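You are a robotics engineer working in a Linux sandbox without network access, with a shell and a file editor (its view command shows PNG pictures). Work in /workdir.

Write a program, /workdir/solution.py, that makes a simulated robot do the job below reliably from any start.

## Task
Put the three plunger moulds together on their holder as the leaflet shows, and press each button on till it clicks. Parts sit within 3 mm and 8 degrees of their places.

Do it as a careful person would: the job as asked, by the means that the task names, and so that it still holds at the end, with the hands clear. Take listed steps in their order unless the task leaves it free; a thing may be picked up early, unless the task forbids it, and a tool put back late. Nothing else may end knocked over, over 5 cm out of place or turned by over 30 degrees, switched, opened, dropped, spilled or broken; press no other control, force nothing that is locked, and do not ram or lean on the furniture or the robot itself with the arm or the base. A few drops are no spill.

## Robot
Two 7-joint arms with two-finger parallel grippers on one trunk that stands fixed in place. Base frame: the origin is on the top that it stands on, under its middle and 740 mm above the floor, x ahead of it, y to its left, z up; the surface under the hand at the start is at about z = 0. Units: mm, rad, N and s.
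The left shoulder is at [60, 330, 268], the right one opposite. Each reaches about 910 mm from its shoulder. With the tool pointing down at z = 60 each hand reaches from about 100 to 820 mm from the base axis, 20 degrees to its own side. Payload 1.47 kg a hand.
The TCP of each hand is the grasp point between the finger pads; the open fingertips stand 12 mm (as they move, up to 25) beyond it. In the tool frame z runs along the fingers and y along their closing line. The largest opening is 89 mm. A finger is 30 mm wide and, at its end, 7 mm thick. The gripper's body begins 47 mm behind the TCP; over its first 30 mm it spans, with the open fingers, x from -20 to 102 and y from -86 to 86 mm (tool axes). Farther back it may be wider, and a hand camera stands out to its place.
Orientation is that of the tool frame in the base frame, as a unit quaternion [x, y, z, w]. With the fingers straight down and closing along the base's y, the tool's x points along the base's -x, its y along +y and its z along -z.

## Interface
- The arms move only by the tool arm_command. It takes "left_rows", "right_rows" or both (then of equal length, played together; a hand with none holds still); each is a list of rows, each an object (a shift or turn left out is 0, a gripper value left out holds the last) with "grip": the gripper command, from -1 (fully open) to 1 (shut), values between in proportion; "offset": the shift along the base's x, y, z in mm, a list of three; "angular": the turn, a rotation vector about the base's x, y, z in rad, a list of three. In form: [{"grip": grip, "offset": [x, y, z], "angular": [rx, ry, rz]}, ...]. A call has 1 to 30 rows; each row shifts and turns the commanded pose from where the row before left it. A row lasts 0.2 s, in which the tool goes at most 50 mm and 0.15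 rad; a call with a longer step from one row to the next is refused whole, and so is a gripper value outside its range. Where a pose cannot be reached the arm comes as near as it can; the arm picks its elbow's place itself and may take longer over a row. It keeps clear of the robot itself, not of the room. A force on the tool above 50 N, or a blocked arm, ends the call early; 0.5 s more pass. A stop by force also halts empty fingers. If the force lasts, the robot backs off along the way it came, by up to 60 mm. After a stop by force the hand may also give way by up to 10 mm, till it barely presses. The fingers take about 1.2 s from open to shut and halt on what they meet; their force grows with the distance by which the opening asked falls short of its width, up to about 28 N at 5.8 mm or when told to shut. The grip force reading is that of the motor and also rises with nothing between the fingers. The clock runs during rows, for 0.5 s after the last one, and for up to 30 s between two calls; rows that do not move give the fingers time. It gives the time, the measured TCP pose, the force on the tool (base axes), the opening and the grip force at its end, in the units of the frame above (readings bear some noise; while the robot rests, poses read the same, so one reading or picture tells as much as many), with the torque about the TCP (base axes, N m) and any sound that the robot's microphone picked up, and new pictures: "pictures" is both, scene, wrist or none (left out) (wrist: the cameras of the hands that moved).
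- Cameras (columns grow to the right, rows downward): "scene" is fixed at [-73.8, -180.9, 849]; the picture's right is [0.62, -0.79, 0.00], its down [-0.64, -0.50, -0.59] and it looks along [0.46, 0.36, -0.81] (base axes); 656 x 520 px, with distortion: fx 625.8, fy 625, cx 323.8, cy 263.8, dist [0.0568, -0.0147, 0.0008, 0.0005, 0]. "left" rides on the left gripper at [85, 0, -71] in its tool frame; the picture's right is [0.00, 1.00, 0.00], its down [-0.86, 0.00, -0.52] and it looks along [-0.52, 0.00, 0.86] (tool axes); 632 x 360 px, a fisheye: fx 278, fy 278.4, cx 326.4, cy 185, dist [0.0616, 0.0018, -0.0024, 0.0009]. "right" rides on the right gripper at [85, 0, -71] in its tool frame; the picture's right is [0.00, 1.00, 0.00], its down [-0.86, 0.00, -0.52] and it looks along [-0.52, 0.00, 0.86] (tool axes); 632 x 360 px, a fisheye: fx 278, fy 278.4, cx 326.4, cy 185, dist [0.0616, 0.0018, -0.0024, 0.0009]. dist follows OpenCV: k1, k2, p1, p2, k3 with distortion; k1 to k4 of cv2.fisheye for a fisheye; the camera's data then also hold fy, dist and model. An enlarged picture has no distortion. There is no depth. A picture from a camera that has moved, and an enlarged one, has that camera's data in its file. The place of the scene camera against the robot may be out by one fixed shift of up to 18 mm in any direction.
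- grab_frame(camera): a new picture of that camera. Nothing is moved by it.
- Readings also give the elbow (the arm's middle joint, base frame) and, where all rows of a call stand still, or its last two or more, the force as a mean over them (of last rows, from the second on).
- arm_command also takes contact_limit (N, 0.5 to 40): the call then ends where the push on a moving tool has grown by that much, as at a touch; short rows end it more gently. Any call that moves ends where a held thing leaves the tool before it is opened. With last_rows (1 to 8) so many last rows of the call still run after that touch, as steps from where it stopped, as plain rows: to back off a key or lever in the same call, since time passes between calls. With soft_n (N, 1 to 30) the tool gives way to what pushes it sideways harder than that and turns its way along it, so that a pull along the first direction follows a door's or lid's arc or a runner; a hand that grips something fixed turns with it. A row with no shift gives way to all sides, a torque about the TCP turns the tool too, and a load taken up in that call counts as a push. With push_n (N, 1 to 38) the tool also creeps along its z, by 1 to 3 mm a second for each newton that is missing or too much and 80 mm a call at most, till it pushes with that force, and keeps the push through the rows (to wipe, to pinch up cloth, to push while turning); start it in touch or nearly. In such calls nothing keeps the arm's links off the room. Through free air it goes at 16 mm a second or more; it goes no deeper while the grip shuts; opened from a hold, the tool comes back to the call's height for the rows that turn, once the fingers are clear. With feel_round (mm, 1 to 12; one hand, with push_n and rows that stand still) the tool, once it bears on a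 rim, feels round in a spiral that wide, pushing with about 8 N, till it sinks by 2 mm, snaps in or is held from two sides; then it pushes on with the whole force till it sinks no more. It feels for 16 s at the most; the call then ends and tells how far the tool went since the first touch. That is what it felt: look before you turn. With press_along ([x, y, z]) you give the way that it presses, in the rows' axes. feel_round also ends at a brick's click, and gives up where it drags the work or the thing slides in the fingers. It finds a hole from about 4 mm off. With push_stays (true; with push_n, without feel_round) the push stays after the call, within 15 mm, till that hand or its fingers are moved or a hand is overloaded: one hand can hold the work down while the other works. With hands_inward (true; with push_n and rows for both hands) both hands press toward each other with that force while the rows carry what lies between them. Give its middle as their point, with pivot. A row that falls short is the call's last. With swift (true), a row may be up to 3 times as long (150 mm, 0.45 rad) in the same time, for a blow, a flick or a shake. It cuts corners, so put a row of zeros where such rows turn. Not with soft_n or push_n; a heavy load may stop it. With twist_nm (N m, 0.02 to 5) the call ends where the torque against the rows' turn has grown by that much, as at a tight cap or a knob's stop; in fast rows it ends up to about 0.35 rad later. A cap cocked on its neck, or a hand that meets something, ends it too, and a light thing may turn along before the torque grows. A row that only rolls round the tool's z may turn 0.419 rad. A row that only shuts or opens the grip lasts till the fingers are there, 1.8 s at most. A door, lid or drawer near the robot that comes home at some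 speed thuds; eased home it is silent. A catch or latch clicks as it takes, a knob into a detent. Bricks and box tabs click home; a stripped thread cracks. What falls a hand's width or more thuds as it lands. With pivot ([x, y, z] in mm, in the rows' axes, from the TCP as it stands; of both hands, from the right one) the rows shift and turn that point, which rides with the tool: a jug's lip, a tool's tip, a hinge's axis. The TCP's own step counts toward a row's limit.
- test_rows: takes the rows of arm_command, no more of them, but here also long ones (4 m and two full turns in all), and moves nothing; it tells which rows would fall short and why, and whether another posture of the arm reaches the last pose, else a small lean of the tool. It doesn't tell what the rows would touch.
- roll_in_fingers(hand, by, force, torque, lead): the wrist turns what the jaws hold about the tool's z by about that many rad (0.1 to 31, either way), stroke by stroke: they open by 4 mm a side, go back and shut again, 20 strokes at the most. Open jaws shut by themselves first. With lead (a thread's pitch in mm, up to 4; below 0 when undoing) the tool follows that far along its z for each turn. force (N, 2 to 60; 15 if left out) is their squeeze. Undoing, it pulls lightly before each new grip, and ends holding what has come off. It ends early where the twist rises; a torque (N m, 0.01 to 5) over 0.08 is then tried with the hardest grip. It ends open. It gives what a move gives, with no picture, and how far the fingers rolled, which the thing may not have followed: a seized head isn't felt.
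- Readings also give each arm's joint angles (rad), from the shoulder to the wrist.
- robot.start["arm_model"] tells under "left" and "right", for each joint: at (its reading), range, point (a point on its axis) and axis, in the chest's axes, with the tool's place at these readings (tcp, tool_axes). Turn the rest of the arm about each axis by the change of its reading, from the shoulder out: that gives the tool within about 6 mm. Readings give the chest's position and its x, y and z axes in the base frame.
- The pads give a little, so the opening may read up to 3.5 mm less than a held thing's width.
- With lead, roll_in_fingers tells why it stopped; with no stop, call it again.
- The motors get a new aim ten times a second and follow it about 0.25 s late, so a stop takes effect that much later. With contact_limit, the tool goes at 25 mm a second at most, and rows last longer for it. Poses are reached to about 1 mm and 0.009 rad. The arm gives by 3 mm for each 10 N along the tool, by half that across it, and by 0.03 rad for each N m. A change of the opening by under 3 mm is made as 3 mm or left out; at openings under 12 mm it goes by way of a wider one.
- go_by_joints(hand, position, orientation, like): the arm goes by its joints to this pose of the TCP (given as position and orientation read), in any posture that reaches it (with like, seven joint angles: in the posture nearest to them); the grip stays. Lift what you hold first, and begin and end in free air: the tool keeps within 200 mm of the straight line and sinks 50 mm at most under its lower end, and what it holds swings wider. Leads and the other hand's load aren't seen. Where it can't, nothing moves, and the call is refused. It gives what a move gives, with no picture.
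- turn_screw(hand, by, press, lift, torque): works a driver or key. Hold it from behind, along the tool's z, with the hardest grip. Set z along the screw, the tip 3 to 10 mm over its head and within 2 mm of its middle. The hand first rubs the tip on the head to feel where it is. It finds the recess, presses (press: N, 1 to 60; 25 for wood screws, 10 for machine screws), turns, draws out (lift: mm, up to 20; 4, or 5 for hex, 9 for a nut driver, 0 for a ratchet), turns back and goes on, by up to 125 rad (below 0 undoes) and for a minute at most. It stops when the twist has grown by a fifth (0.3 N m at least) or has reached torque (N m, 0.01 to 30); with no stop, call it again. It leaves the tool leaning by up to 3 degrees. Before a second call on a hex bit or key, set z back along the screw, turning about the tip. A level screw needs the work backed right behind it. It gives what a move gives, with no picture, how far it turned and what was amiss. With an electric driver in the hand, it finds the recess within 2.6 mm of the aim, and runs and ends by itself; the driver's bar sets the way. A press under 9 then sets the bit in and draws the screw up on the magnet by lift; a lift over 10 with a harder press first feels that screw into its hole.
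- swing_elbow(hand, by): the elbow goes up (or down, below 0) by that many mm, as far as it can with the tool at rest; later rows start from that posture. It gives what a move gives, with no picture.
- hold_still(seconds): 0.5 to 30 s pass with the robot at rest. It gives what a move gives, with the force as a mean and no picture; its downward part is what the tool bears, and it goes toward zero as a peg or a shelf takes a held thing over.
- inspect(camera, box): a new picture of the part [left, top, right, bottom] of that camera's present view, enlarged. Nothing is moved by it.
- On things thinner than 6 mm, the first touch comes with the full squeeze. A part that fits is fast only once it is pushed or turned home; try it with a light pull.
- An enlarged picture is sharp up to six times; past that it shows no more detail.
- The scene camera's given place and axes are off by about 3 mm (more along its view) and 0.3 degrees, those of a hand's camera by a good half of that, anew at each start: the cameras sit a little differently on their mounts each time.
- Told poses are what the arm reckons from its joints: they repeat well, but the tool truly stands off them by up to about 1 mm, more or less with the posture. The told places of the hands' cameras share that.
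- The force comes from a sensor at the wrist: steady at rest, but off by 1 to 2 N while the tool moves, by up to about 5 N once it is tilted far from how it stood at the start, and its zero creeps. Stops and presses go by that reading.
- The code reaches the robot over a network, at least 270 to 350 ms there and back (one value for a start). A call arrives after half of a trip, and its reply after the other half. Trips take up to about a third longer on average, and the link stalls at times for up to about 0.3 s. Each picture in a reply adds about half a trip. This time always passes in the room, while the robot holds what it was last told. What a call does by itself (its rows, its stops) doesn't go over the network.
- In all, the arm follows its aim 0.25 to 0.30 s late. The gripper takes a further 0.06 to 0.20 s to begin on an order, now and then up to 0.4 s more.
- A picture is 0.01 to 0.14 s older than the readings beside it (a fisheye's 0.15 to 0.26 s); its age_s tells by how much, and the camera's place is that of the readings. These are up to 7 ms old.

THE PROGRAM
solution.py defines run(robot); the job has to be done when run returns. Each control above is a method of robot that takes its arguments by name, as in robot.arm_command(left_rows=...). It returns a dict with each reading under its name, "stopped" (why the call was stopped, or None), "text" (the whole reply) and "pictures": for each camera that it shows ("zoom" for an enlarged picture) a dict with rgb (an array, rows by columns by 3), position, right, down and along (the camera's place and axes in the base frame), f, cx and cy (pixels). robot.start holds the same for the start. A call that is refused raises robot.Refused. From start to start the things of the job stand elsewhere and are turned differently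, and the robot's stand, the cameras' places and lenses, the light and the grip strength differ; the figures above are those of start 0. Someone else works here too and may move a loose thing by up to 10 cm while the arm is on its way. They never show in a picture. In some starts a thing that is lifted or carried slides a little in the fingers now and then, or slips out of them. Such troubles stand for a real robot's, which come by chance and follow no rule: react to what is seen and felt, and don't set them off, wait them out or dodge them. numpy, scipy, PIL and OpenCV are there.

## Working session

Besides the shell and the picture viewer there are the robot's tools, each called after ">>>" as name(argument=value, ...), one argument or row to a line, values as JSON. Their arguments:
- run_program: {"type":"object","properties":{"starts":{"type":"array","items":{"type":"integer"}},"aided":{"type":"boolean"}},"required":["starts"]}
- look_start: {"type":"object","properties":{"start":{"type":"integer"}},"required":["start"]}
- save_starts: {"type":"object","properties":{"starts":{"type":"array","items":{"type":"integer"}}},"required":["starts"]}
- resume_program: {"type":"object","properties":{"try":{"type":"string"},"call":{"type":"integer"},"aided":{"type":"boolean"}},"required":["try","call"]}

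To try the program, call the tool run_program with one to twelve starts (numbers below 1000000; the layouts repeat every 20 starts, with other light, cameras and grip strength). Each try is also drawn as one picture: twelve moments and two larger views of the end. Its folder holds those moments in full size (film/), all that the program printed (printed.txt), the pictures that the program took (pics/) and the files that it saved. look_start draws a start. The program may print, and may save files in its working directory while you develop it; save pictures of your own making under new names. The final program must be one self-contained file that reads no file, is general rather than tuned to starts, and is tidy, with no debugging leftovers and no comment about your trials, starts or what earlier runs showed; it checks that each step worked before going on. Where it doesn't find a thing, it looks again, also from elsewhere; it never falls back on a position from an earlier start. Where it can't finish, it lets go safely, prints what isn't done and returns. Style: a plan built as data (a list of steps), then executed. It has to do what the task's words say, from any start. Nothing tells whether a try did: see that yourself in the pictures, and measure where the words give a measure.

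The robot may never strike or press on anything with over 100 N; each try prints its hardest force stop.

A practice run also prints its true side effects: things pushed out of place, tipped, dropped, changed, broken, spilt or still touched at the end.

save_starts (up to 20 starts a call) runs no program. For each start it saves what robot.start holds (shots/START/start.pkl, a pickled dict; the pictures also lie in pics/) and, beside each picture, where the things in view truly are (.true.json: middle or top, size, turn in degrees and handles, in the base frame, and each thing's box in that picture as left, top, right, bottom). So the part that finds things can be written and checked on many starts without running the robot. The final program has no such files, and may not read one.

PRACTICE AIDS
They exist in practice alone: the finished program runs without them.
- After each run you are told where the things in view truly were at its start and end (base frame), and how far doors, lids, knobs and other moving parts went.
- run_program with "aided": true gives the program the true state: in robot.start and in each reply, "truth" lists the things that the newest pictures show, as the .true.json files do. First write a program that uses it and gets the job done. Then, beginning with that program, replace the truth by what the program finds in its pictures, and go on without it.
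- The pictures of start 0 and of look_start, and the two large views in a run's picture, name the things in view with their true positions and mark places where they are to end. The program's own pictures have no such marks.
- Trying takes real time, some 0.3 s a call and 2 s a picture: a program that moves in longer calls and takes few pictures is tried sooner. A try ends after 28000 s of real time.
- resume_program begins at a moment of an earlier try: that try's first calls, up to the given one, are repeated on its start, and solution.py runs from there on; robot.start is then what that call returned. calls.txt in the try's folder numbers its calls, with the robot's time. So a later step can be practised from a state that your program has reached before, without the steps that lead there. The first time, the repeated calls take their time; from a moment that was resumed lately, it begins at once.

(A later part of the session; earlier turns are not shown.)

```bash
cd /workdir; ls; J=/tmp/bash_jobs.1000/e7dc6b088eae; cat $J/rc 2>/dev/null; tail -50 $J/stdout; tail -20 $J/stderr; ps aux | grep python | head; wc -l src/*.py
```

```text
build.sh
dev
mont.py
pics
runs
shots
solution.py
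src
start0
truth.py
agent     5284  0.0  0.0   4320  2696 ?        S    20:05   0:00 grep python
   62 src/00_head.py
  148 src/10_shapes.py
   79 src/20_fit.py
  250 src/30_scene.py
  200 src/40_arm.py
  113 src/45_grasps.py
  376 src/50_job.py
 1228 total
```

```bash
cd /workdir; cat src/00_head.py src/10_shapes.py src/20_fit.py
```

```text
"""Assemble the three plunger moulds on their holder: stamps, cups, springs, buttons.

Lengths are in mm and angles in degrees, in the robot's base frame unless said otherwise.
"""
from collections import Counter, namedtuple
from contextlib import suppress
from dataclasses import dataclass
from functools import lru_cache

import cv2
import numpy as np
from scipy import ndimage
from scipy.spatial.transform import Rotation


# ---------------------------------------------------------------- geometry

UP = np.array([0.0, 0.0, 1.0])


def unit(v):
    return v / (np.linalg.norm(v, axis=-1, keepdims=True) + 1e-12)


def wrap(angle, period=360.0):
    return (angle + period / 2) % period - period / 2


def frame(at=(0, 0, 0), yaw=0.0, pitch=0.0):
    """A rigid pose as a 4x4 matrix: pitched about y, then turned about z."""
    pose = np.eye(4)
    pose[:3, :3] = Rotation.from_euler("yz", [pitch, yaw], degrees=True).as_matrix()
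    pose[:3, 3] = at
    return pose


def apply(pose, points):
    return np.asarray(points, float) @ pose[:3, :3].T + pose[:3, 3]


def bearing(v):
    return float(np.degrees(np.arctan2(v[1], v[0])))


def tilt(pose):
    return float(np.degrees(np.arccos(np.clip(pose[2, 2], -1, 1))))


def project(cam, points):
    """The pixels of base-frame points in a picture."""
    rel = np.atleast_2d(points) - cam["position"]
    x, y, z = rel @ cam["right"], rel @ cam["down"], rel @ cam["along"]
    if cam.get("model") == "fisheye":
        r = np.hypot(x, y) + 1e-9
        angle = np.arctan2(r, z)
        scale = angle * np.polyval([*cam["dist"][::-1], 1], angle ** 2) / r
    else:
        scale = 1 / np.maximum(z, 1e-6)
    return np.stack([cam["f"] * x * scale + cam["cx"],
                     cam.get("fy", cam["f"]) * y * scale + cam["cy"]], axis=-1) - 0.5


# ---------------------------------------------------------------- the parts

ROUND = 48


def turned(sides, profile, shift=0.0, stretch=0.0):
    """Corner rings and face normals of a convex piece; its profile lists (apothem, height)."""
    turn = 2 * np.pi * np.arange(sides) / sides
    out = np.c_[np.cos(turn), np.sin(turn)]
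    corner = np.c_[np.cos(turn + np.pi / sides), np.sin(turn + np.pi / sides)] / np.cos(np.pi / sides)
    rings = [np.c_[r * corner + np.sign(corner) * [stretch, 0] + [shift, 0], np.full(sides, z)] for r, z in profile]
    bands = [unit(np.c_[out * (z1 - z0), np.full(sides, r0 - r1)])
             for (r0, z0), (r1, z1) in zip(profile, profile[1:])]
    lid = np.tile(UP, (sides, 1))
    return rings, [-lid, *bands, lid]


def box(xs, ys, zs):
    rings, faces = turned(4, [(1, z) for z in sorted(zs)])
    return [ring * [np.ptp(xs) / 2, np.ptp(ys) / 2, 1] + [np.mean(xs), np.mean(ys), 0] for ring in rings], faces


def mouth(sides, apothem, height, shift=0.0):
    """The rim of a hole in a level face, as a line with the normals on its two sides."""
    ring = turned(sides, [(apothem, height)], shift)[0][0]
    return [(np.vstack([ring, ring[:1]]), [UP] * sides, [UP] * sides)]


def coil(inner, outer, wire, turns, height):
    """The four edges of a square wire, wound to the right with its end turns closed."""
    wound = np.linspace(0, turns, 16 * turns + 1)
    out = np.c_[np.cos(2 * np.pi * wound), np.sin(2 * np.pi * wound), 0 * wound]
    rise = np.interp(wound, [0, 1, turns - 1, turns], [0, 1.1 * wire, height - 2.1 * wire, height - wire])
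    return [(radius * out + np.outer(rise + above, UP), outward * unit(out[1:] + out[:-1]), [upward * UP] * len(out))
            for radius, outward in ((inner, -1), (outer, 1)) for above, upward in ((0, -1), (wire, 1))]


def hides(solid, eye, points):
    """Which points lie behind a convex solid, given by its faces' normals and offsets."""
    normals, offsets = solid
    at_eye, at_points = normals @ eye - offsets, points @ normals.T - offsets
    crossing = at_eye / (at_eye - at_points + 1e-12)
    enters = np.where(at_eye > 0, np.where(at_points < 0, crossing, 2), 0).max(axis=1)
    leaves = np.where((at_eye <= 0) & (at_points > 0), crossing, 1).min(axis=1)
    return enters < leaves - 1e-4


class Shape:
    """A body as points along its edges: those of convex solids, and further lines."""

    def __init__(self, solids=(), lines=(), spacing=1.2):
        self.solids, self.spacing, self.rows = [], spacing, []
        self.corners = [np.vstack(corners) for corners, _ in solids]
        for corners, faces in solids:
            for k, ring in enumerate(corners):
                for i in range(len(ring)):
                    below, above = faces[k][i], faces[k + 1][i]
                    self.add(ring[i - 1], ring[i], below, above, below @ above < 0.85, len(self.solids))
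                    if k:
                        beside = faces[k][(i + 1) % len(ring)]
                        self.add(corners[k - 1][i], ring[i], below, beside, len(ring) < ROUND, len(self.solids))
            normals = np.vstack(faces)
            self.solids.append((normals, (normals * np.vstack(corners[:1] + corners)).sum(axis=1)))
        for line, faces_a, faces_b in lines:
            for start, end, face_a, face_b in zip(line, line[1:], faces_a, faces_b):
                self.add(start, end, face_a, face_b, True, -1)
        self.points, self.tangents, self.face_a, self.face_b, self.sharp, self.owner = map(np.array, zip(*self.rows))
        self.radius = np.linalg.norm(self.points[:, :2], axis=1).max()
        self.height = self.points[:, 2].max()

    def add(self, start, end, *about):
        count = max(1, round(np.linalg.norm(end - start) / self.spacing))
        self.rows += [(start + (end - start) * (i + 0.5) / count, unit(end - start), *about) for i in range(count)]

    def outline(self, eye):
        """How plainly each edge point shows from an eye given in the body's frame."""
        front_a = ((eye - self.points) * self.face_a).sum(axis=1) > 0
        front_b = ((eye - self.points) * self.face_b).sum(axis=1) > 0
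        weights = np.where(front_a != front_b, 1.0, 0.3 * (front_a & self.sharp))
        for index, solid in enumerate(self.solids):
            others = np.flatnonzero((weights > 0) & (self.owner != index))
            weights[others] *= ~hides(solid, eye, self.points[others] + 0.02 * UP)
        return weights


Seat = namedtuple("Seat", "name sides offset colour")
SEATS = [Seat("round", ROUND, 76.0, "yellow"), Seat("square", 4, 0.0, "pink"), Seat("hexagon", 6, -76.0, "green")]
HOLDER = Shape([turned(4, [(29.8, 0), (29.8, 10)], stretch=88.2)]
               + [turned(seat.sides, [(22, 10), (22, 15)], seat.offset) for seat in SEATS],
               [line for seat in SEATS for line in mouth(seat.sides, 17, 15, seat.offset)], spacing=2.0)


def resting(shape, lean, core, roll=0.0):
    """A toppled shape's pose on the table, with the point of its axis at height core over the origin."""
    pose = frame(pitch=lean) @ frame(-core * UP, roll)
    return frame(-UP * apply(pose, shape.points)[:, 2].min()) @ pose


@dataclass(frozen=True, eq=False)
class Kind:
    """A sort of part: how it looks, how it is held, and where it sits in its mould."""
    name: str
    colour: str
    shape: Shape
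    rests: list             # the poses in which it may lie after a fall
    convincing: float       # least score of its shape in a close-up
    hold: float             # height of the fingertips over its underside
    level: float            # height of its underside in the finished mould
    entry: float            # height of its underside where it first meets the mould
    period: float = 0.0     # turn after which it fits its place again; 0 if any turn will do
    pattern: float = 0.0    # turn after which it looks the same again
    rod: float = 0.0        # thickness of the rod by which it is held, if it has one


def stamp_for(seat):
    period = 360 / seat.sides * (seat.sides < ROUND)
    shape = Shape([turned(seat.sides, [(14.2, 0), (15, 0.8), (15, 10), (13, 12)]),
                   turned(ROUND, [(4, 12), (4, 62), (2.5, 64)])])
    return Kind(seat.name + " stamp", "white", shape, [resting(shape, 102, 7)], 0.38,
                hold=32.0, level=10.0, entry=15.0, period=period, pattern=period, rod=8.0)


def cup_for(seat):
    period = 360 / seat.sides * (seat.sides < ROUND)
    shape = Shape([turned(seat.sides, [(18.7, 0), (18.7, 25)]), turned(ROUND, [(9.05, 25), (9.05, 30)])],
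                  mouth(ROUND, 4.75, 30))
    return Kind(seat.name + " cup", seat.colour, shape, [resting(shape, lean, 13) for lean in (90, 180)], 0.48,
                hold=8.0, level=15.0, entry=74.0, period=period, pattern=period)


def spring():
    shape = Shape(lines=coil(6.02, 6.74, 1.05, 8, 20), spacing=2.5)
    return Kind("spring", "steel", shape, [resting(shape, 90, 10, roll) for roll in (0, 180)], 0.41,
                hold=6.0, level=45.0, entry=74.0, pattern=360.0)


def button():
    shape = Shape([turned(ROUND, [(7.9, 0), (11.25, 7.3), (11.85, 12.4), (10.75, 15.9)])])
    return Kind("button", "orange", shape, [resting(shape, lean, 9) for lean in (65, 88, 180)], 0.7,
                hold=4.0, level=66.0, entry=74.0)


STAMPS = {seat: stamp_for(seat) for seat in SEATS}
CUPS = {seat: cup_for(seat) for seat in SEATS}
SPRING, BUTTON = spring(), button()
KINDS = [*STAMPS.values(), *CUPS.values(), SPRING, BUTTON]


# ---------------------------------------------------------------- fitting shapes to pictures

class View:
    """A picture with its edges, and the bodies (shape, pose) known to stand before the camera."""

    def __init__(self, cam, screens=()):
        self.cam, self.screens = cam, list(screens)
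        self.log = np.log(cam["rgb"].astype(np.float32) + 12)
        smooth = cv2.GaussianBlur(self.log, (0, 0), 1.0)
        grey = smooth.mean(axis=2, keepdims=True)
        layers = np.dstack([grey, 1.5 * (smooth - grey)])
        gx, gy = (cv2.Sobel(layers, cv2.CV_32F, *order) / 8 for order in ((1, 0), (0, 1)))
        field = np.dstack([(gx * gx - gy * gy).sum(axis=2), 2 * (gx * gy).sum(axis=2)])
        power = np.linalg.norm(field, axis=2)
        self.fields = {0: field / (0.03 ** 2 + cv2.dilate(power, np.ones((5, 5))))[..., None]}

    def edges(self, blur):
        """Edge strength by doubled direction, spread over about so many pixels."""
        level = int(np.clip(round(2 * np.log2(max(blur, 1.0))), 0, 10))
        if level not in self.fields:
            self.fields[level] = cv2.GaussianBlur(self.fields[0], (0, 0), 2 ** (level / 2))
        return self.fields[level]

    def shows(self, points):
        pixels = project(self.cam, points)
        seen = ((pixels > 3) & (pixels < np.array(self.log.shape[1::-1]) - 4)).all(axis=1)
        for shape, pose in self.screens:
            back = np.linalg.inv(pose)
            for solid in shape.solids:
                seen[seen] = ~hides(solid, apply(back, self.cam["position"]), apply(back, points[seen]))
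        return seen

    def match(self, shape, pose, axes, steps, slack):
        """How well the shape's edges lie on the picture's after each small step, and their number."""
        weights = shape.outline(apply(np.linalg.inv(pose), self.cam["position"]))
        shown = np.flatnonzero(weights)
        shown = shown[self.shows(apply(pose, shape.points[shown]))]
        if len(shown) < 10:
            return np.zeros(len(steps)), 0
        points = apply(pose, shape.points[shown])
        pixels = project(self.cam, points)
        along = unit(project(self.cam, points + 0.05 * shape.tangents[shown] @ pose[:3, :3].T) - pixels)
        rates = np.array([project(self.cam, apply(nudge(axes, 0.1 * step), points)) - pixels for step in np.eye(6)])
        shifts = np.tensordot(steps, 10 * rates, 1)
        scale = self.cam["f"] / np.linalg.norm(points.mean(axis=0) - self.cam["position"])
        blur = np.hypot(slack * scale, 0.25 * np.sqrt((shifts ** 2).sum(axis=2).mean()))
        found = cv2.remap(self.edges(blur), (pixels + shifts).astype(np.float32), None, cv2.INTER_LINEAR)
        across = np.c_[along[:, 1] ** 2 - along[:, 0] ** 2, -2 * along[:, 0] * along[:, 1]]
        return np.average((found * across).sum(axis=2), 1, weights[shown]) * max(1.0, blur), len(shown)


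def nudge(axes, step):
    """The motion by a step (shift, then turn in degrees) along and about the given axes."""
    motion = frame(step[:3])
    motion[:3, :3] = Rotation.from_rotvec(step[3:], degrees=True).as_matrix()
    return axes @ motion @ np.linalg.inv(axes)


def agreement(shape, pose, views, axes=np.eye(4), steps=np.zeros((1, 6)), slack=0.25):
    scores, counts = zip(*(view.match(shape, pose, axes, steps, slack) for view in views))
    return np.dot(counts, scores) / max(sum(counts), 1)


def fit(shape, pose, views, spread, axes=None, rounds=10, slack=0.25):
    """The best pose near a guess, and its score; spread gives the doubt along and about the axes."""
    axes = frame(apply(pose, [0, 0, shape.height / 2])) if axes is None else axes
    random = np.random.default_rng(0)
    mean, cloud = np.zeros(6), np.diag(spread).astype(float)
    for _ in range(rounds):
        steps = random.standard_normal((400, len(cloud))) @ cloud
        scores = agreement(shape, nudge(axes, mean) @ pose, views, axes, steps, slack)
        scores *= 1 - 0.01 * (((mean + steps) / np.maximum(spread, 1e-6)) ** 2).sum(axis=1)
        best = steps[np.argsort(-scores)[:30]]
        cloud = 1.15 * (best - 0.5 * best.mean(axis=0)) / np.sqrt(len(best))
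        mean += best.mean(axis=0)
    pose = nudge(axes, mean) @ pose
    return pose, float(agreement(shape, pose, views, slack=slack)[0])
```

```bash
cd /workdir; cat src/30_scene.py
```

```text
# ---------------------------------------------------------------- mapping the table

CELL = 2.0
CORNER = np.array([-80.0, -560.0])
GRID = CORNER + CELL * np.moveaxis(np.indices((400, 670)), 0, -1)
OWN_BODY = [((60, 330), 52, 400), ((60, -330), 52, 400),        # round pieces: (middle, radius, height)
            ((0, 0), 49, 52), ((54, 7), 21, 108), ((54, -7), 21, 108), ((20, 0), 28, 108), ((0, 0), 17, 400)]
OPAQUE, TRANSLUCENT = 0.65, 0.4         # how unlike the table such things look, at least
WHITE = -0.36 - 0.04j                   # the tint of white against the table's
HUES = {"green": (70, 120), "yellow": (120, 148), "orange": (148, 178), "pink": (220, 280)}     # as seen from white


def cells(points):
    index = np.rint((np.asarray(points)[..., :2] - CORNER) / CELL).astype(int)
    return tuple(np.moveaxis(np.clip(index, 0, np.array(GRID.shape[:2]) - 1), -1, 0))


def lifted(flat, height):
    return np.c_[flat.reshape(-1, 2), np.full(flat.size // 2, height)]


def disc(radius):
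    return cv2.getStructuringElement(cv2.MORPH_ELLIPSE, (2 * round(radius / CELL) + 1,) * 2)


class Overview(View):
    """A wide picture that knows where it shows the bare blue table."""

    def __init__(self, cam, screens=()):
        super().__init__(cam, screens)
        red, green, blue = np.moveaxis(cv2.GaussianBlur(self.log, (0, 0), 0.7), -1, 0)
        self.tint = (blue - red) + 1j * (2 * green - red - blue)
        bluish = self.tint[(green > 4.2) & (self.tint.real >= 0.5 * np.percentile(self.tint.real, 90))]
        self.odd = np.abs(self.tint - complex(np.median(bluish.real), np.median(bluish.imag))) / 0.28
        for shape, pose in self.screens:
            for corners in shape.corners:
                cv2.fillConvexPoly(self.odd, cv2.convexHull(project(cam, apply(pose, corners)).astype(np.int32)), 9.0)
        grey = cv2.cvtColor(cam["rgb"], cv2.COLOR_RGB2GRAY)
        speckle = np.abs(np.log((grey + 12.0) / (cv2.medianBlur(grey, 21) + 12.0)))
        self.busy = cv2.dilate(self.odd + 3 * cv2.GaussianBlur(speckle, (0, 0), 1.2), np.ones((2, 2)))

    def read(self, layer, points):
        """A layer's values at points; infinite where they are out of sight."""
        column, row = np.rint(project(self.cam, points)).astype(int).T
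        seen = ((column >= 0) & (column < layer.shape[1]) & (row >= 0) & (row < layer.shape[0])
                & (np.linalg.norm(points - self.cam["position"], axis=1) < 530))
        return np.where(seen, layer[row * seen, column * seen], np.inf)


def within(middle, radius):
    return np.linalg.norm(GRID - np.asarray(middle)[:2], axis=2) < radius


def own_footing(margin):
    return np.any([within(middle, radius + margin) for middle, radius, _ in OWN_BODY[:3]], axis=0)


def beyond(holder):
    """How far each cell lies outside the holder."""
    local = np.abs(apply(np.linalg.inv(holder), lifted(GRID, 0))) - HOLDER.points.max(axis=0)
    return local[:, :2].max(axis=1).reshape(GRID.shape[:2])


def footprint(things):
    """The cells under and close around some things."""
    under = np.zeros(GRID.shape[:2], np.uint8)
    for thing in things:
        cv2.fillConvexPoly(under, cv2.convexHull(np.column_stack(cells(thing.points)[::-1]).astype(np.int32)), 1)
    return cv2.dilate(under, disc(10)) > 0


def filled(mask, most):
    """A mask without its holes of fewer than so many cells."""
    holes, _ = ndimage.label(~mask)
    return np.bincount(holes.ravel())[holes] * ~mask < most


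def carve(views, layer, flat, height):
    """How unlike the table a place looks in the view that shows it barest."""
    points = lifted(flat, height)
    return np.min([view.read(getattr(view, layer), points) for view in views], axis=0).reshape(flat.shape[:-1])


def colour_at(views, place, radius):
    """The colour of most of a patch, judged against the table around it."""
    patch, around = lifted(GRID[within(place, radius)], 8.0), lifted(GRID[within(place, 45)], 0.0)
    tints = [[]]
    for view in views:
        bare = around[view.read(view.odd, around) < 1]
        if len(bare):
            tints.append(view.read(view.tint, patch) - view.read(view.tint, bare).mean() - WHITE)
    tints = np.concatenate(tints)
    hue, pale = np.angle(tints, deg=True) % 360, np.abs(tints) < 0.25
    votes = {name: np.sum((hue > low) & (hue < high) & ~pale) for name, (low, high) in HUES.items()}
    votes["white"] = 0.6 * pale.sum()
    return max(votes, key=votes.get) if max(votes.values()) > 0.2 * len(tints) else None


def nearest(views, at, count):
    """The views that show a place from closest by."""
    around = np.asarray(at) + [[15, 0, 0], [-15, 0, 0], [0, 15, 0], [0, -15, 0]]
    showing = [view for view in views if view.shows(around).all()]
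    return sorted(showing, key=lambda view: np.linalg.norm(view.cam["position"] - at))[:count]


@dataclass(eq=False)
class Thing:
    kind: Kind
    pose: np.ndarray
    score: float = 0.0
    sure: bool = False

    @property
    def points(self):
        return apply(self.pose, self.kind.shape.points)

    @property
    def middle(self):
        return apply(self.pose, UP * self.kind.shape.height / 2)

    @property
    def lean(self):
        """How far it is from standing. A spring stands on either end."""
        return abs(wrap(tilt(self.pose), 180 if self.kind is SPRING else 360))

    @property
    def upright(self):
        return tilt(self.pose) < 25

    @property
    def likely(self):
        return self.sure or self.score > (0.45 if self.kind is SPRING else 0.3)

    def moved(self, motion):
        return Thing(self.kind, motion @ self.pose)


def recognise(kinds, at, views, toppled=False):
    """The kind and pose that best explain what stands, or lies, at a place."""
    found = []
    for kind in kinds:
        for rest in kind.rests if toppled else [np.eye(4)]:
            pattern = kind.pattern if abs(rest[2, 2]) > 0.9 else 360
            for yaw in np.arange(0, pattern or 1, 30):
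                spread = [4, 4, 1, 0, 0, 12 * bool(pattern)]
                found.append(Thing(kind, *fit(kind.shape, frame([*at[:2], 0], yaw) @ rest, views, spread)))
    return max(found, key=lambda thing: thing.score)


def peaks(values, allowed, apart):
    """The allowed places where a map is highest of all around, highest first."""
    top = allowed & (values == cv2.dilate(values, disc(apart)))
    chosen = []
    for place in GRID[top][np.argsort(-values[top])]:
        if all(np.linalg.norm(place - other) > apart for other in chosen):
            chosen.append(place)
    return chosen


class Chart:
    """What a set of wide pictures tells of the table: what stands on it, and how high."""

    def __init__(self, views):
        self.views = views
        odd = carve(views, "odd", GRID, 5.0)
        self.covered, self.veiled = filled(odd > OPAQUE, 60), filled(odd > TRANSLUCENT, 300)
        self.depth = ndimage.distance_transform_edt(self.covered) * CELL

    def holder(self):
        """The holder's pose, from the one patch of its size."""
        patches, count = ndimage.label(self.depth > 18)
        found = []
        for index in range(1, count + 1):
            middle, sides, angle = cv2.minAreaRect(GRID[patches == index].astype(np.float32))
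            if 170 < max(sides) < 260 and min(sides) < 70:
                views = nearest(self.views, [*middle, 10], 4)
                yaw = angle + 90 * (sides[1] > sides[0])
                found += [fit(HOLDER, frame([*middle, 0], yaw + turn), views, [3, 5, 1, 0, 0, 2]) for turn in (0, 180)]
        pose, score = max(found, key=lambda one: one[1], default=(None, 0))
        return pose

    def things(self, holder):
        """Everything that may be a part, as the kind that it is most like."""
        on_table = ndimage.uniform_filter(self.covered.astype(float), round(120 / CELL)) < 0.65
        on_table &= (GRID[..., 0] > 0) & ~own_footing(8) & within(holder[:3, 3], 480) & (beyond(holder) > 3)
        return self.solid_things(on_table) + self.springs(on_table)

    def solid_things(self, on_table):
        found = []
        depth = ndimage.gaussian_filter(ndimage.distance_transform_edt(self.covered & on_table) * CELL, 1.0)
        for place in peaks(depth, (depth > 4.5) & (self.depth < 26), 14):
            views = nearest(self.views, [*place, 10], 2)
            colour = colour_at(views, place, 0.8 * depth[cells(place)])
            kinds = [kind for kind in KINDS if kind.colour == colour]
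            if kinds:
                thing = recognise(kinds, place, views)
                found.append(thing if thing.likely else Thing(thing.kind, frame([*place, 0]), thing.score))
        return found

    def springs(self, on_table):
        """A spring is too fine for its shape to show: it is a small speckled spot with bare table around."""
        solid = ndimage.distance_transform_edt(self.depth < 10) * CELL < 14
        busy = ndimage.gaussian_filter(np.minimum(carve(self.views, "busy", GRID, 8.0), 1.6) * ~solid, 1.3)
        glassy = cv2.morphologyEx((self.veiled & ~solid).astype(np.uint8), cv2.MORPH_OPEN, disc(16)) > 0
        found = []
        for place in peaks(busy, on_table & ~glassy & (busy > 0.85), 14):
            alone = np.mean(busy[within(place, 24) & ~within(place, 15)] < 0.6)
            found.append(Thing(SPRING, frame([*place, 0]), alone ** 2 * (busy[cells(place)] - 0.7)))
        return found

    def clutter(self, holder, things):
        """How high all but the given things may stand. What is broad, like a leaflet, slopes back."""
        other = cv2.morphologyEx(self.veiled.astype(np.uint8), cv2.MORPH_OPEN, disc(4)) > 0
        other &= (beyond(holder) > 14) & ~own_footing(14) & ~footprint(things)
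        broad = ndimage.distance_transform_edt(self.depth < 50) * CELL < 72
        behind = GRID[..., 0] - np.maximum.accumulate(np.where(self.covered, CORNER[0], GRID[..., 0]), axis=0)
        limit = np.where(broad, 15 + 2 * behind, 95)
        heights = np.zeros(other.shape, np.float32)
        for height in np.arange(10.0, 271.0, 10.0):
            heights[other] = height
            other &= limit > height
            other[other] = carve(self.views, "odd", GRID[other], height) > TRANSLUCENT
        return cv2.morphologyEx(heights, cv2.MORPH_CLOSE, disc(14))


class Relief:
    """The heights of all that the hand must keep off, widened by various margins."""
    MARGINS = (18, 12, 8, 4)

    def __init__(self, clutter, holder, things):
        heights = np.maximum(clutter, HOLDER.height * (beyond(holder) < 0))
        for middle, radius, height in OWN_BODY:
            heights[within(middle, radius)] = height
        for thing in things:
            np.maximum.at(heights, cells(thing.points), thing.points[:, 2])
        self.wide = {margin: cv2.dilate(heights, disc(margin)) for margin in self.MARGINS}

    def depth(self, points, margin):
        """How far the points would have to rise to be clear."""
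        return float((self.wide[margin][cells(points)] - points[:, 2]).max())

    def room(self, points):
        return next((margin for margin in self.MARGINS if self.depth(points, margin) < -1), 0)

    def bare_spots(self, near):
        """The roomiest bare places close to a point."""
        room = ndimage.distance_transform_edt(self.wide[4] == 0) * CELL * (within(near, 280) & (GRID[..., 0] > 200))
        return peaks(room, room > 30, 50)[:6]
```

```bash
cd /workdir; cat src/40_arm.py src/45_grasps.py
```

```text
# ---------------------------------------------------------------- the arms

FULL_OPEN = 88.8
ROWS_PER_CALL = 30
LENS = np.array([85.0, 0.0, -71.0])     # in the tool frame
OPEN_FINGERS = Shape([box((-14.6, 14.6), (45 * side, 53.4 * side), (-26.2, 11.5)) for side in (1, -1)])


def fingertip(opening):
    """How far the fingertips stand beyond the TCP."""
    return np.sqrt(55 ** 2 - (opening / 2 - 9) ** 2) - 29.9


def finger_boxes(opening):
    tip, inner = fingertip(opening), opening / 2
    return [((-15, 15), (side * inner, side * (inner + thick)), (tip - back, tip - front))
            for side in (1, -1) for thick, front, back in ((8, 0, 8), (12, 8, 34), (24, 34, 48), (42, 48, 72))]


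@lru_cache(maxsize=None)
def fingers(opening):
    """The fingers as a screen before the camera, taken a little large."""
    return Shape([box(*((min(span) - 1, max(span) + 1) for span in spans)) for spans in finger_boxes(opening)], spacing=50)


@lru_cache(maxsize=None)
def hand_points(opening):
    """Points throughout the fingers, the body, the camera and the wrist, in the tool frame."""
    boxes = finger_boxes(opening) + [((-20, 102), (-40, 40), (-77, -40))]
    hand = [np.stack(np.meshgrid(*(np.linspace(*span, 2 + int(np.ptp(span) / 8)) for span in spans)), -1).reshape(-1, 3)
            for spans in boxes]
    wrist, _ = turned(24, [(40 if back < 150 else 50, -back) for back in range(85, 300, 12)])
    return np.vstack(hand + wrist)


class Way(namedtuple("Way", "at yaw pitch", defaults=[0.0])):
    """A pose of the tool. At yaw 0 its camera stands toward -x; pitch raises the camera."""

    @classmethod
    def of(cls, pose, near):
        """The way closest to a pose, its yaw within half a turn of near."""
        yaw = near + wrap(bearing(pose[:3, 1]) - 90 - near)
        along = frame(yaw=-yaw)[:3, :3] @ pose[:3, 2]
        return cls(pose[:3, 3].copy(), yaw, np.degrees(np.arctan2(-along[0], -along[2])))

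    @property
    def pose(self):
        return frame(self.at, self.yaw, self.pitch + 180)

    def shifted(self, by):
        return self._replace(at=np.asarray(self.at) + by)

    def at_height(self, height):
        return self._replace(at=np.array([*self.at[:2], height]))

    def toward(self, other, share):
        return Way(*(np.add(a, share * np.subtract(b, a)) for a, b in zip(self, other)))

    def steps_to(self, other, step, turn_step):
        turn = np.hypot(other.yaw - self.yaw, other.pitch - self.pitch)
        count = int(max(np.linalg.norm(np.subtract(other.at, self.at)) / step, turn / turn_step)) + 1
        return [self.toward(other, (i + 1) / count) for i in range(count)]


class Arm:
    """One arm with its gripper and camera. It keeps track of the pose that it was told."""

    def __init__(self, robot, name):
        self.robot, self.name, self.reply, self.heard = robot, name, robot.start, ""
        model = robot.start["arm_model"][name]
        self.base = np.array(model["point"][0][:2])
        self.aim = self.pose
        self.first_cam, self.first_pose, self.lens_error = robot.start["pictures"][name], self.pose, np.zeros(3)
        self.roll_sense = np.sign(model["axis"][6][2])
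        self.calibrate()

    def reading(self, what):
        return self.reply[self.name + "_" + what]

    @property
    def pose(self):
        pose = frame(self.reading("position"))
        pose[:3, :3] = Rotation.from_quat(self.reading("orientation")).as_matrix()
        return pose

    @property
    def way(self):
        roll = self.roll_sense * np.degrees(self.reading("joint angles")[6])
        return Way.of(self.aim, self.easy_yaw(self.aim[:3, 3]) + roll)

    @property
    def push(self):
        return self.reading("contact_force")[2]

    @property
    def laden(self):
        return self.reading("grip_width") > 4 and self.reading("gripper_force") > 10

    @property
    def snapped(self):
        return "snap" in self.heard or "click" in self.heard

    def easy_yaw(self, at):
        """The yaw at which the wrist stands in the middle of its range."""
        return bearing(np.asarray(at)[:2] - self.base) - 180

    def strain(self, way):
        """A rough cost of a way, which grows toward the ends of the arm's range."""
        wrist = apply(way.pose, [0, 0, -280])
        out = np.linalg.norm(wrist[:2] - self.base)
        return (abs(way.yaw - self.easy_yaw(wrist)) / 140) ** 6 + max(0, 275 - out, out - 690) / 10

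    def rows(self, ways, step, turn_step):
        rows, pose, last = [], self.aim, self.way
        for way in ways:
            for between in last.steps_to(way, step, turn_step):
                ahead = between.pose
                turn = Rotation.from_matrix(ahead[:3, :3] @ pose[:3, :3].T).as_rotvec()
                rows.append({"offset": (ahead - pose)[:3, 3].tolist(), "angular": turn.tolist()})
                pose = ahead
            last = way
        return rows

    def can_go(self, ways, opening):
        rows = self.rows(ways, 500, 100)
        rows[0]["grip"] = 1 - 2 * opening / FULL_OPEN
        try:
            return "would fall short" not in self.robot.test_rows(**{self.name + "_rows": rows})["text"]
        except self.robot.Refused:
            return False

    def call(self, control, **arguments):
        reply = getattr(self.robot, control)(**arguments)
        self.heard += str(reply.get("heard", ""))
        return reply

    def command(self, rows, **options):
        """Play rows; true unless something stopped them."""
        self.reply = self.call("arm_command", **{self.name + "_rows": rows}, **options)
        for row in rows:
            self.aim[:3, 3] += row.get("offset", 0)
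            self.aim[:3, :3] = Rotation.from_rotvec(row.get("angular", [0, 0, 0])).as_matrix() @ self.aim[:3, :3]
        if self.reply["stopped"]:
            self.aim = self.pose
        return not self.reply["stopped"]

    def go(self, *ways, step=45.0, opening=None, **options):
        """Pass through the ways; true if the tool stands at the last one."""
        for _ in range(2):
            rows = self.rows(ways, step, 8.0)
            if opening is not None:
                rows[0]["grip"] = 1 - 2 * opening / FULL_OPEN
            if not all(self.command(rows[i:i + ROWS_PER_CALL], **options) for i in range(0, len(rows), ROWS_PER_CALL)):
                return False
            off = np.linalg.inv(self.aim) @ self.pose
            if self.push > 3 or np.linalg.norm(off[:3, 3]) < 2.5 and Rotation.from_matrix(off[:3, :3]).magnitude() < 0.04:
                return True
            self.aim, ways = self.pose, ways[-1:]
        return False

    def rise(self, height, step=45.0):
        if self.way.at[2] < height - 3:
            self.go(self.way.at_height(height), step=step)

    def press(self, most):
        """Press down in short steps until a snap is heard or the push is too great; then ease off."""
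        self.heard = ""
        for _ in range(16):
            if not self.command([{"offset": [0, 0, -1.5]}]) or self.snapped or self.push > most:
                break
        self.go(Way.of(self.pose, self.way.yaw).shifted(0.5 * UP), step=3)

    def set_jaws(self, opening):
        self.command([{"grip": 1 - 2 * opening / FULL_OPEN}])

    def picture(self):
        return self.corrected(self.call("grab_frame", camera=self.name)["pictures"][self.name])

    def close_up(self, points):
        """An enlarged picture of what lies about some points."""
        pixels = project(self.first_cam, apply(self.first_pose @ np.linalg.inv(self.pose), points))
        limit = np.array(self.first_cam["rgb"].shape[1::-1])
        side = np.clip(np.ptp(pixels, axis=0).max() + 36, 110, limit.min())
        corner = np.clip((pixels.min(axis=0) + pixels.max(axis=0) - side) / 2, 0, limit - side)
        reply = self.call("inspect", camera=self.name, box=[int(v) for v in (*corner, *(corner + side))])
        return self.corrected(reply["pictures"]["zoom"])

    def corrected(self, cam):
        return {**cam, "position": np.asarray(cam["position"]) - self.pose[:3, :3] @ self.lens_error}

    def screen(self):
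        return fingers(round(self.reading("grip_width"))), self.pose

    def calibrate(self):
        """Learn how the camera sits on its mount from where it shows the open fingers."""
        pose, score = fit(OPEN_FINGERS, self.pose, [View(self.first_cam)], [2, 2, 3, 0, 0, 0], self.pose)
        if score > 0.35:
            self.lens_error = (np.linalg.inv(self.pose) @ pose)[:3, 3]


# ---------------------------------------------------------------- planning grasps and routes

SPARE = 16.0        # opening beyond a part's width
ABOVE_ALL = 100.0   # fingertips at this height clear all that stands on the table
OPEN_FROM = 260.0   # from this x on, the hand can turn freely

Grasp = namedtuple("Grasp", "price width take give aside")


def closings(thing):
    """The yaws at which the fingers can close on a thing, each with its width there."""
    kind = thing.kind
    if abs(thing.pose[2, 2]) > 0.8:
        yaws = bearing(thing.pose[:3, 0]) + 90 + np.arange(0, 360, 15 if kind.rod or not kind.period else kind.period)
    else:
        yaws = bearing(thing.pose[:3, 2]) + np.arange(0, 360, 180 if kind.rod else 90)
    return [(yaw, round(kind.rod or np.ptp(thing.points @ frame(yaw=yaw)[:3, 1]), 1)) for yaw in yaws]


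def grip_on(thing, yaw, pitch, width):
    """The way that has a thing between the pads."""
    way, tip = Way(np.zeros(3), yaw, pitch), fingertip(width)
    pad = apply(way.pose, [-15 * np.clip(pitch / 45, -1, 1), 0, tip])
    pad[2] = apply(way.pose, [[-15, 0, tip], [15, 0, tip]])[:, 2].min()
    waist = apply(thing.pose, UP * (thing.kind.hold + 5))
    waist[2] = waist[2] - 5 if thing.upright else 2.2
    return way.shifted(waist - pad)


def with_tips_at(way, height, opening):
    """A way moved up or down until its fingertips stand at a height."""
    return way.shifted(UP * (height - apply(way.pose, hand_points(opening))[:, 2].min()))


def way_onto(goal, held, yaw):
    """The way nearest to a yaw that sets a held thing on its goal."""
    back, period = np.linalg.inv(held.pose), held.kind.period
    off = yaw - Way.of(goal @ back, yaw).yaw
    way = Way.of(goal @ frame(yaw=off - wrap(off, period) if period else off) @ back, yaw)
    return way.shifted(goal[:3, 3] - (way.pose @ held.pose)[:3, 3])


def steps_out(start, end):
    """The ways between two others that keep the turning of the hand away from the robot's body."""
    return [way.shifted([OPEN_FROM - way.at[0], 0, 0]) for way in (start, end) if way.at[0] < OPEN_FROM]


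def route(relief, start, end, points, clearance=10):
    """Ways from start to end, high enough for the given points of the tool frame; none if blocked."""
    near = np.linalg.norm((end.at - start.at)[:2]) < 25 and abs(end.yaw - start.yaw) < 20
    corners = [start, *([] if near else steps_out(start, end)), end]
    passed = [way for one, other in zip(corners, corners[1:]) for way in [one, *one.steps_to(other, 8, 5)]]
    for margin in (12, 4):
        height = max(way.at[2] + relief.depth(apply(way.pose, points), margin) + clearance for way in passed)
        if height < 340:
            return [way.at_height(max(height, start.at[2], end.at[2])) for way in corners] + [end]
    return []


class Planner:
    """Prices one arm's ways to take and to give a thing, by the room for its hand and by its strain."""

    def __init__(self, arm, relief):
        self.arm, self.relief = arm, relief

    def cost(self, way, width):
        room = self.relief.room(apply(way.pose, hand_points(width + SPARE)))
        return self.arm.strain(way) + (12 / room - 0.6 if room else np.inf)

    def yaws_at(self, at):
        return self.arm.easy_yaw(at) + np.arange(-135, 136, 30)

    def takes(self, thing, failed):
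        """The ways to take a thing, as (price, width, way)."""
        easy = self.arm.easy_yaw(thing.middle)
        for yaw, width in closings(thing):
            for pitch in (0, 15, 30, 45, -15) if thing.upright else (-25, -15, 0, 45, 60):
                way = grip_on(thing, easy + wrap(yaw - easy), pitch, width)
                hidden = self.relief.depth(np.linspace(apply(way.pose, LENS), thing.middle, 25)[:18], 4) > -4
                failures = sum(np.linalg.norm(other.at - way.at) < 25 and abs(other.yaw - way.yaw) < 20 for other in failed)
                price = (self.cost(way, width) + thing.upright * max(pitch, -2 * pitch) / 15
                         + abs(way.yaw - self.arm.way.yaw) / 400 + 3 * hidden + 2 * failures)
                if price < 12:
                    yield price, width, way

    def gives(self, held, width, goal):
        """The ways to set a held thing on its goal, as (price, way)."""
        ways = [way_onto(goal, held, yaw) for yaw in self.yaws_at(goal[:3, 3])]
        return [(self.cost(way, width), way) for way in ways]

    def set_downs(self, held, width, spots):
        """The ways to set a held thing on the table, as nearly upright as the hand allows, as (price, way)."""
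        pitch = min(range(-25, 71, 5), key=lambda pitch: held.moved(Way(np.zeros(3), 0, pitch).pose).lean)
        level = Way(np.zeros(3), 0, pitch).pose
        thing, hand = held.moved(level), apply(level, hand_points(width + SPARE))
        height = max(1 - thing.points[:, 2].min(), 2 - hand[:, 2].min())
        price = thing.lean / 8 + (height + thing.points[:, 2].min()) / 8
        ways = [Way(np.array([*spot, height]) - apply(frame(yaw=yaw), thing.middle * [1, 1, 0]), yaw, pitch)
                for spot in spots for yaw in self.yaws_at(spot)]
        return [(price + self.cost(way, width), way) for way in ways]

    def grasps(self, thing, failed, goal=None, spots=()):
        """The ways to bring a thing to its goal or else to one of some bare spots, the cheapest first."""
        found = []
        for price, width, take in self.takes(thing, failed):
            held = thing.moved(np.linalg.inv(take.pose))
            gives = self.set_downs(held, width, spots) if goal is None else self.gives(held, width, goal)
            grasps = [Grasp(price + extra + abs(give.yaw - take.yaw) / 200, width, take, give, goal is None)
                      for extra, give in gives]
            found += sorted(grasps, key=lambda grasp: grasp.price)[:1 if thing.upright else 3]
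        return sorted((grasp for grasp in found if grasp.price < 25), key=lambda grasp: grasp.price)
```

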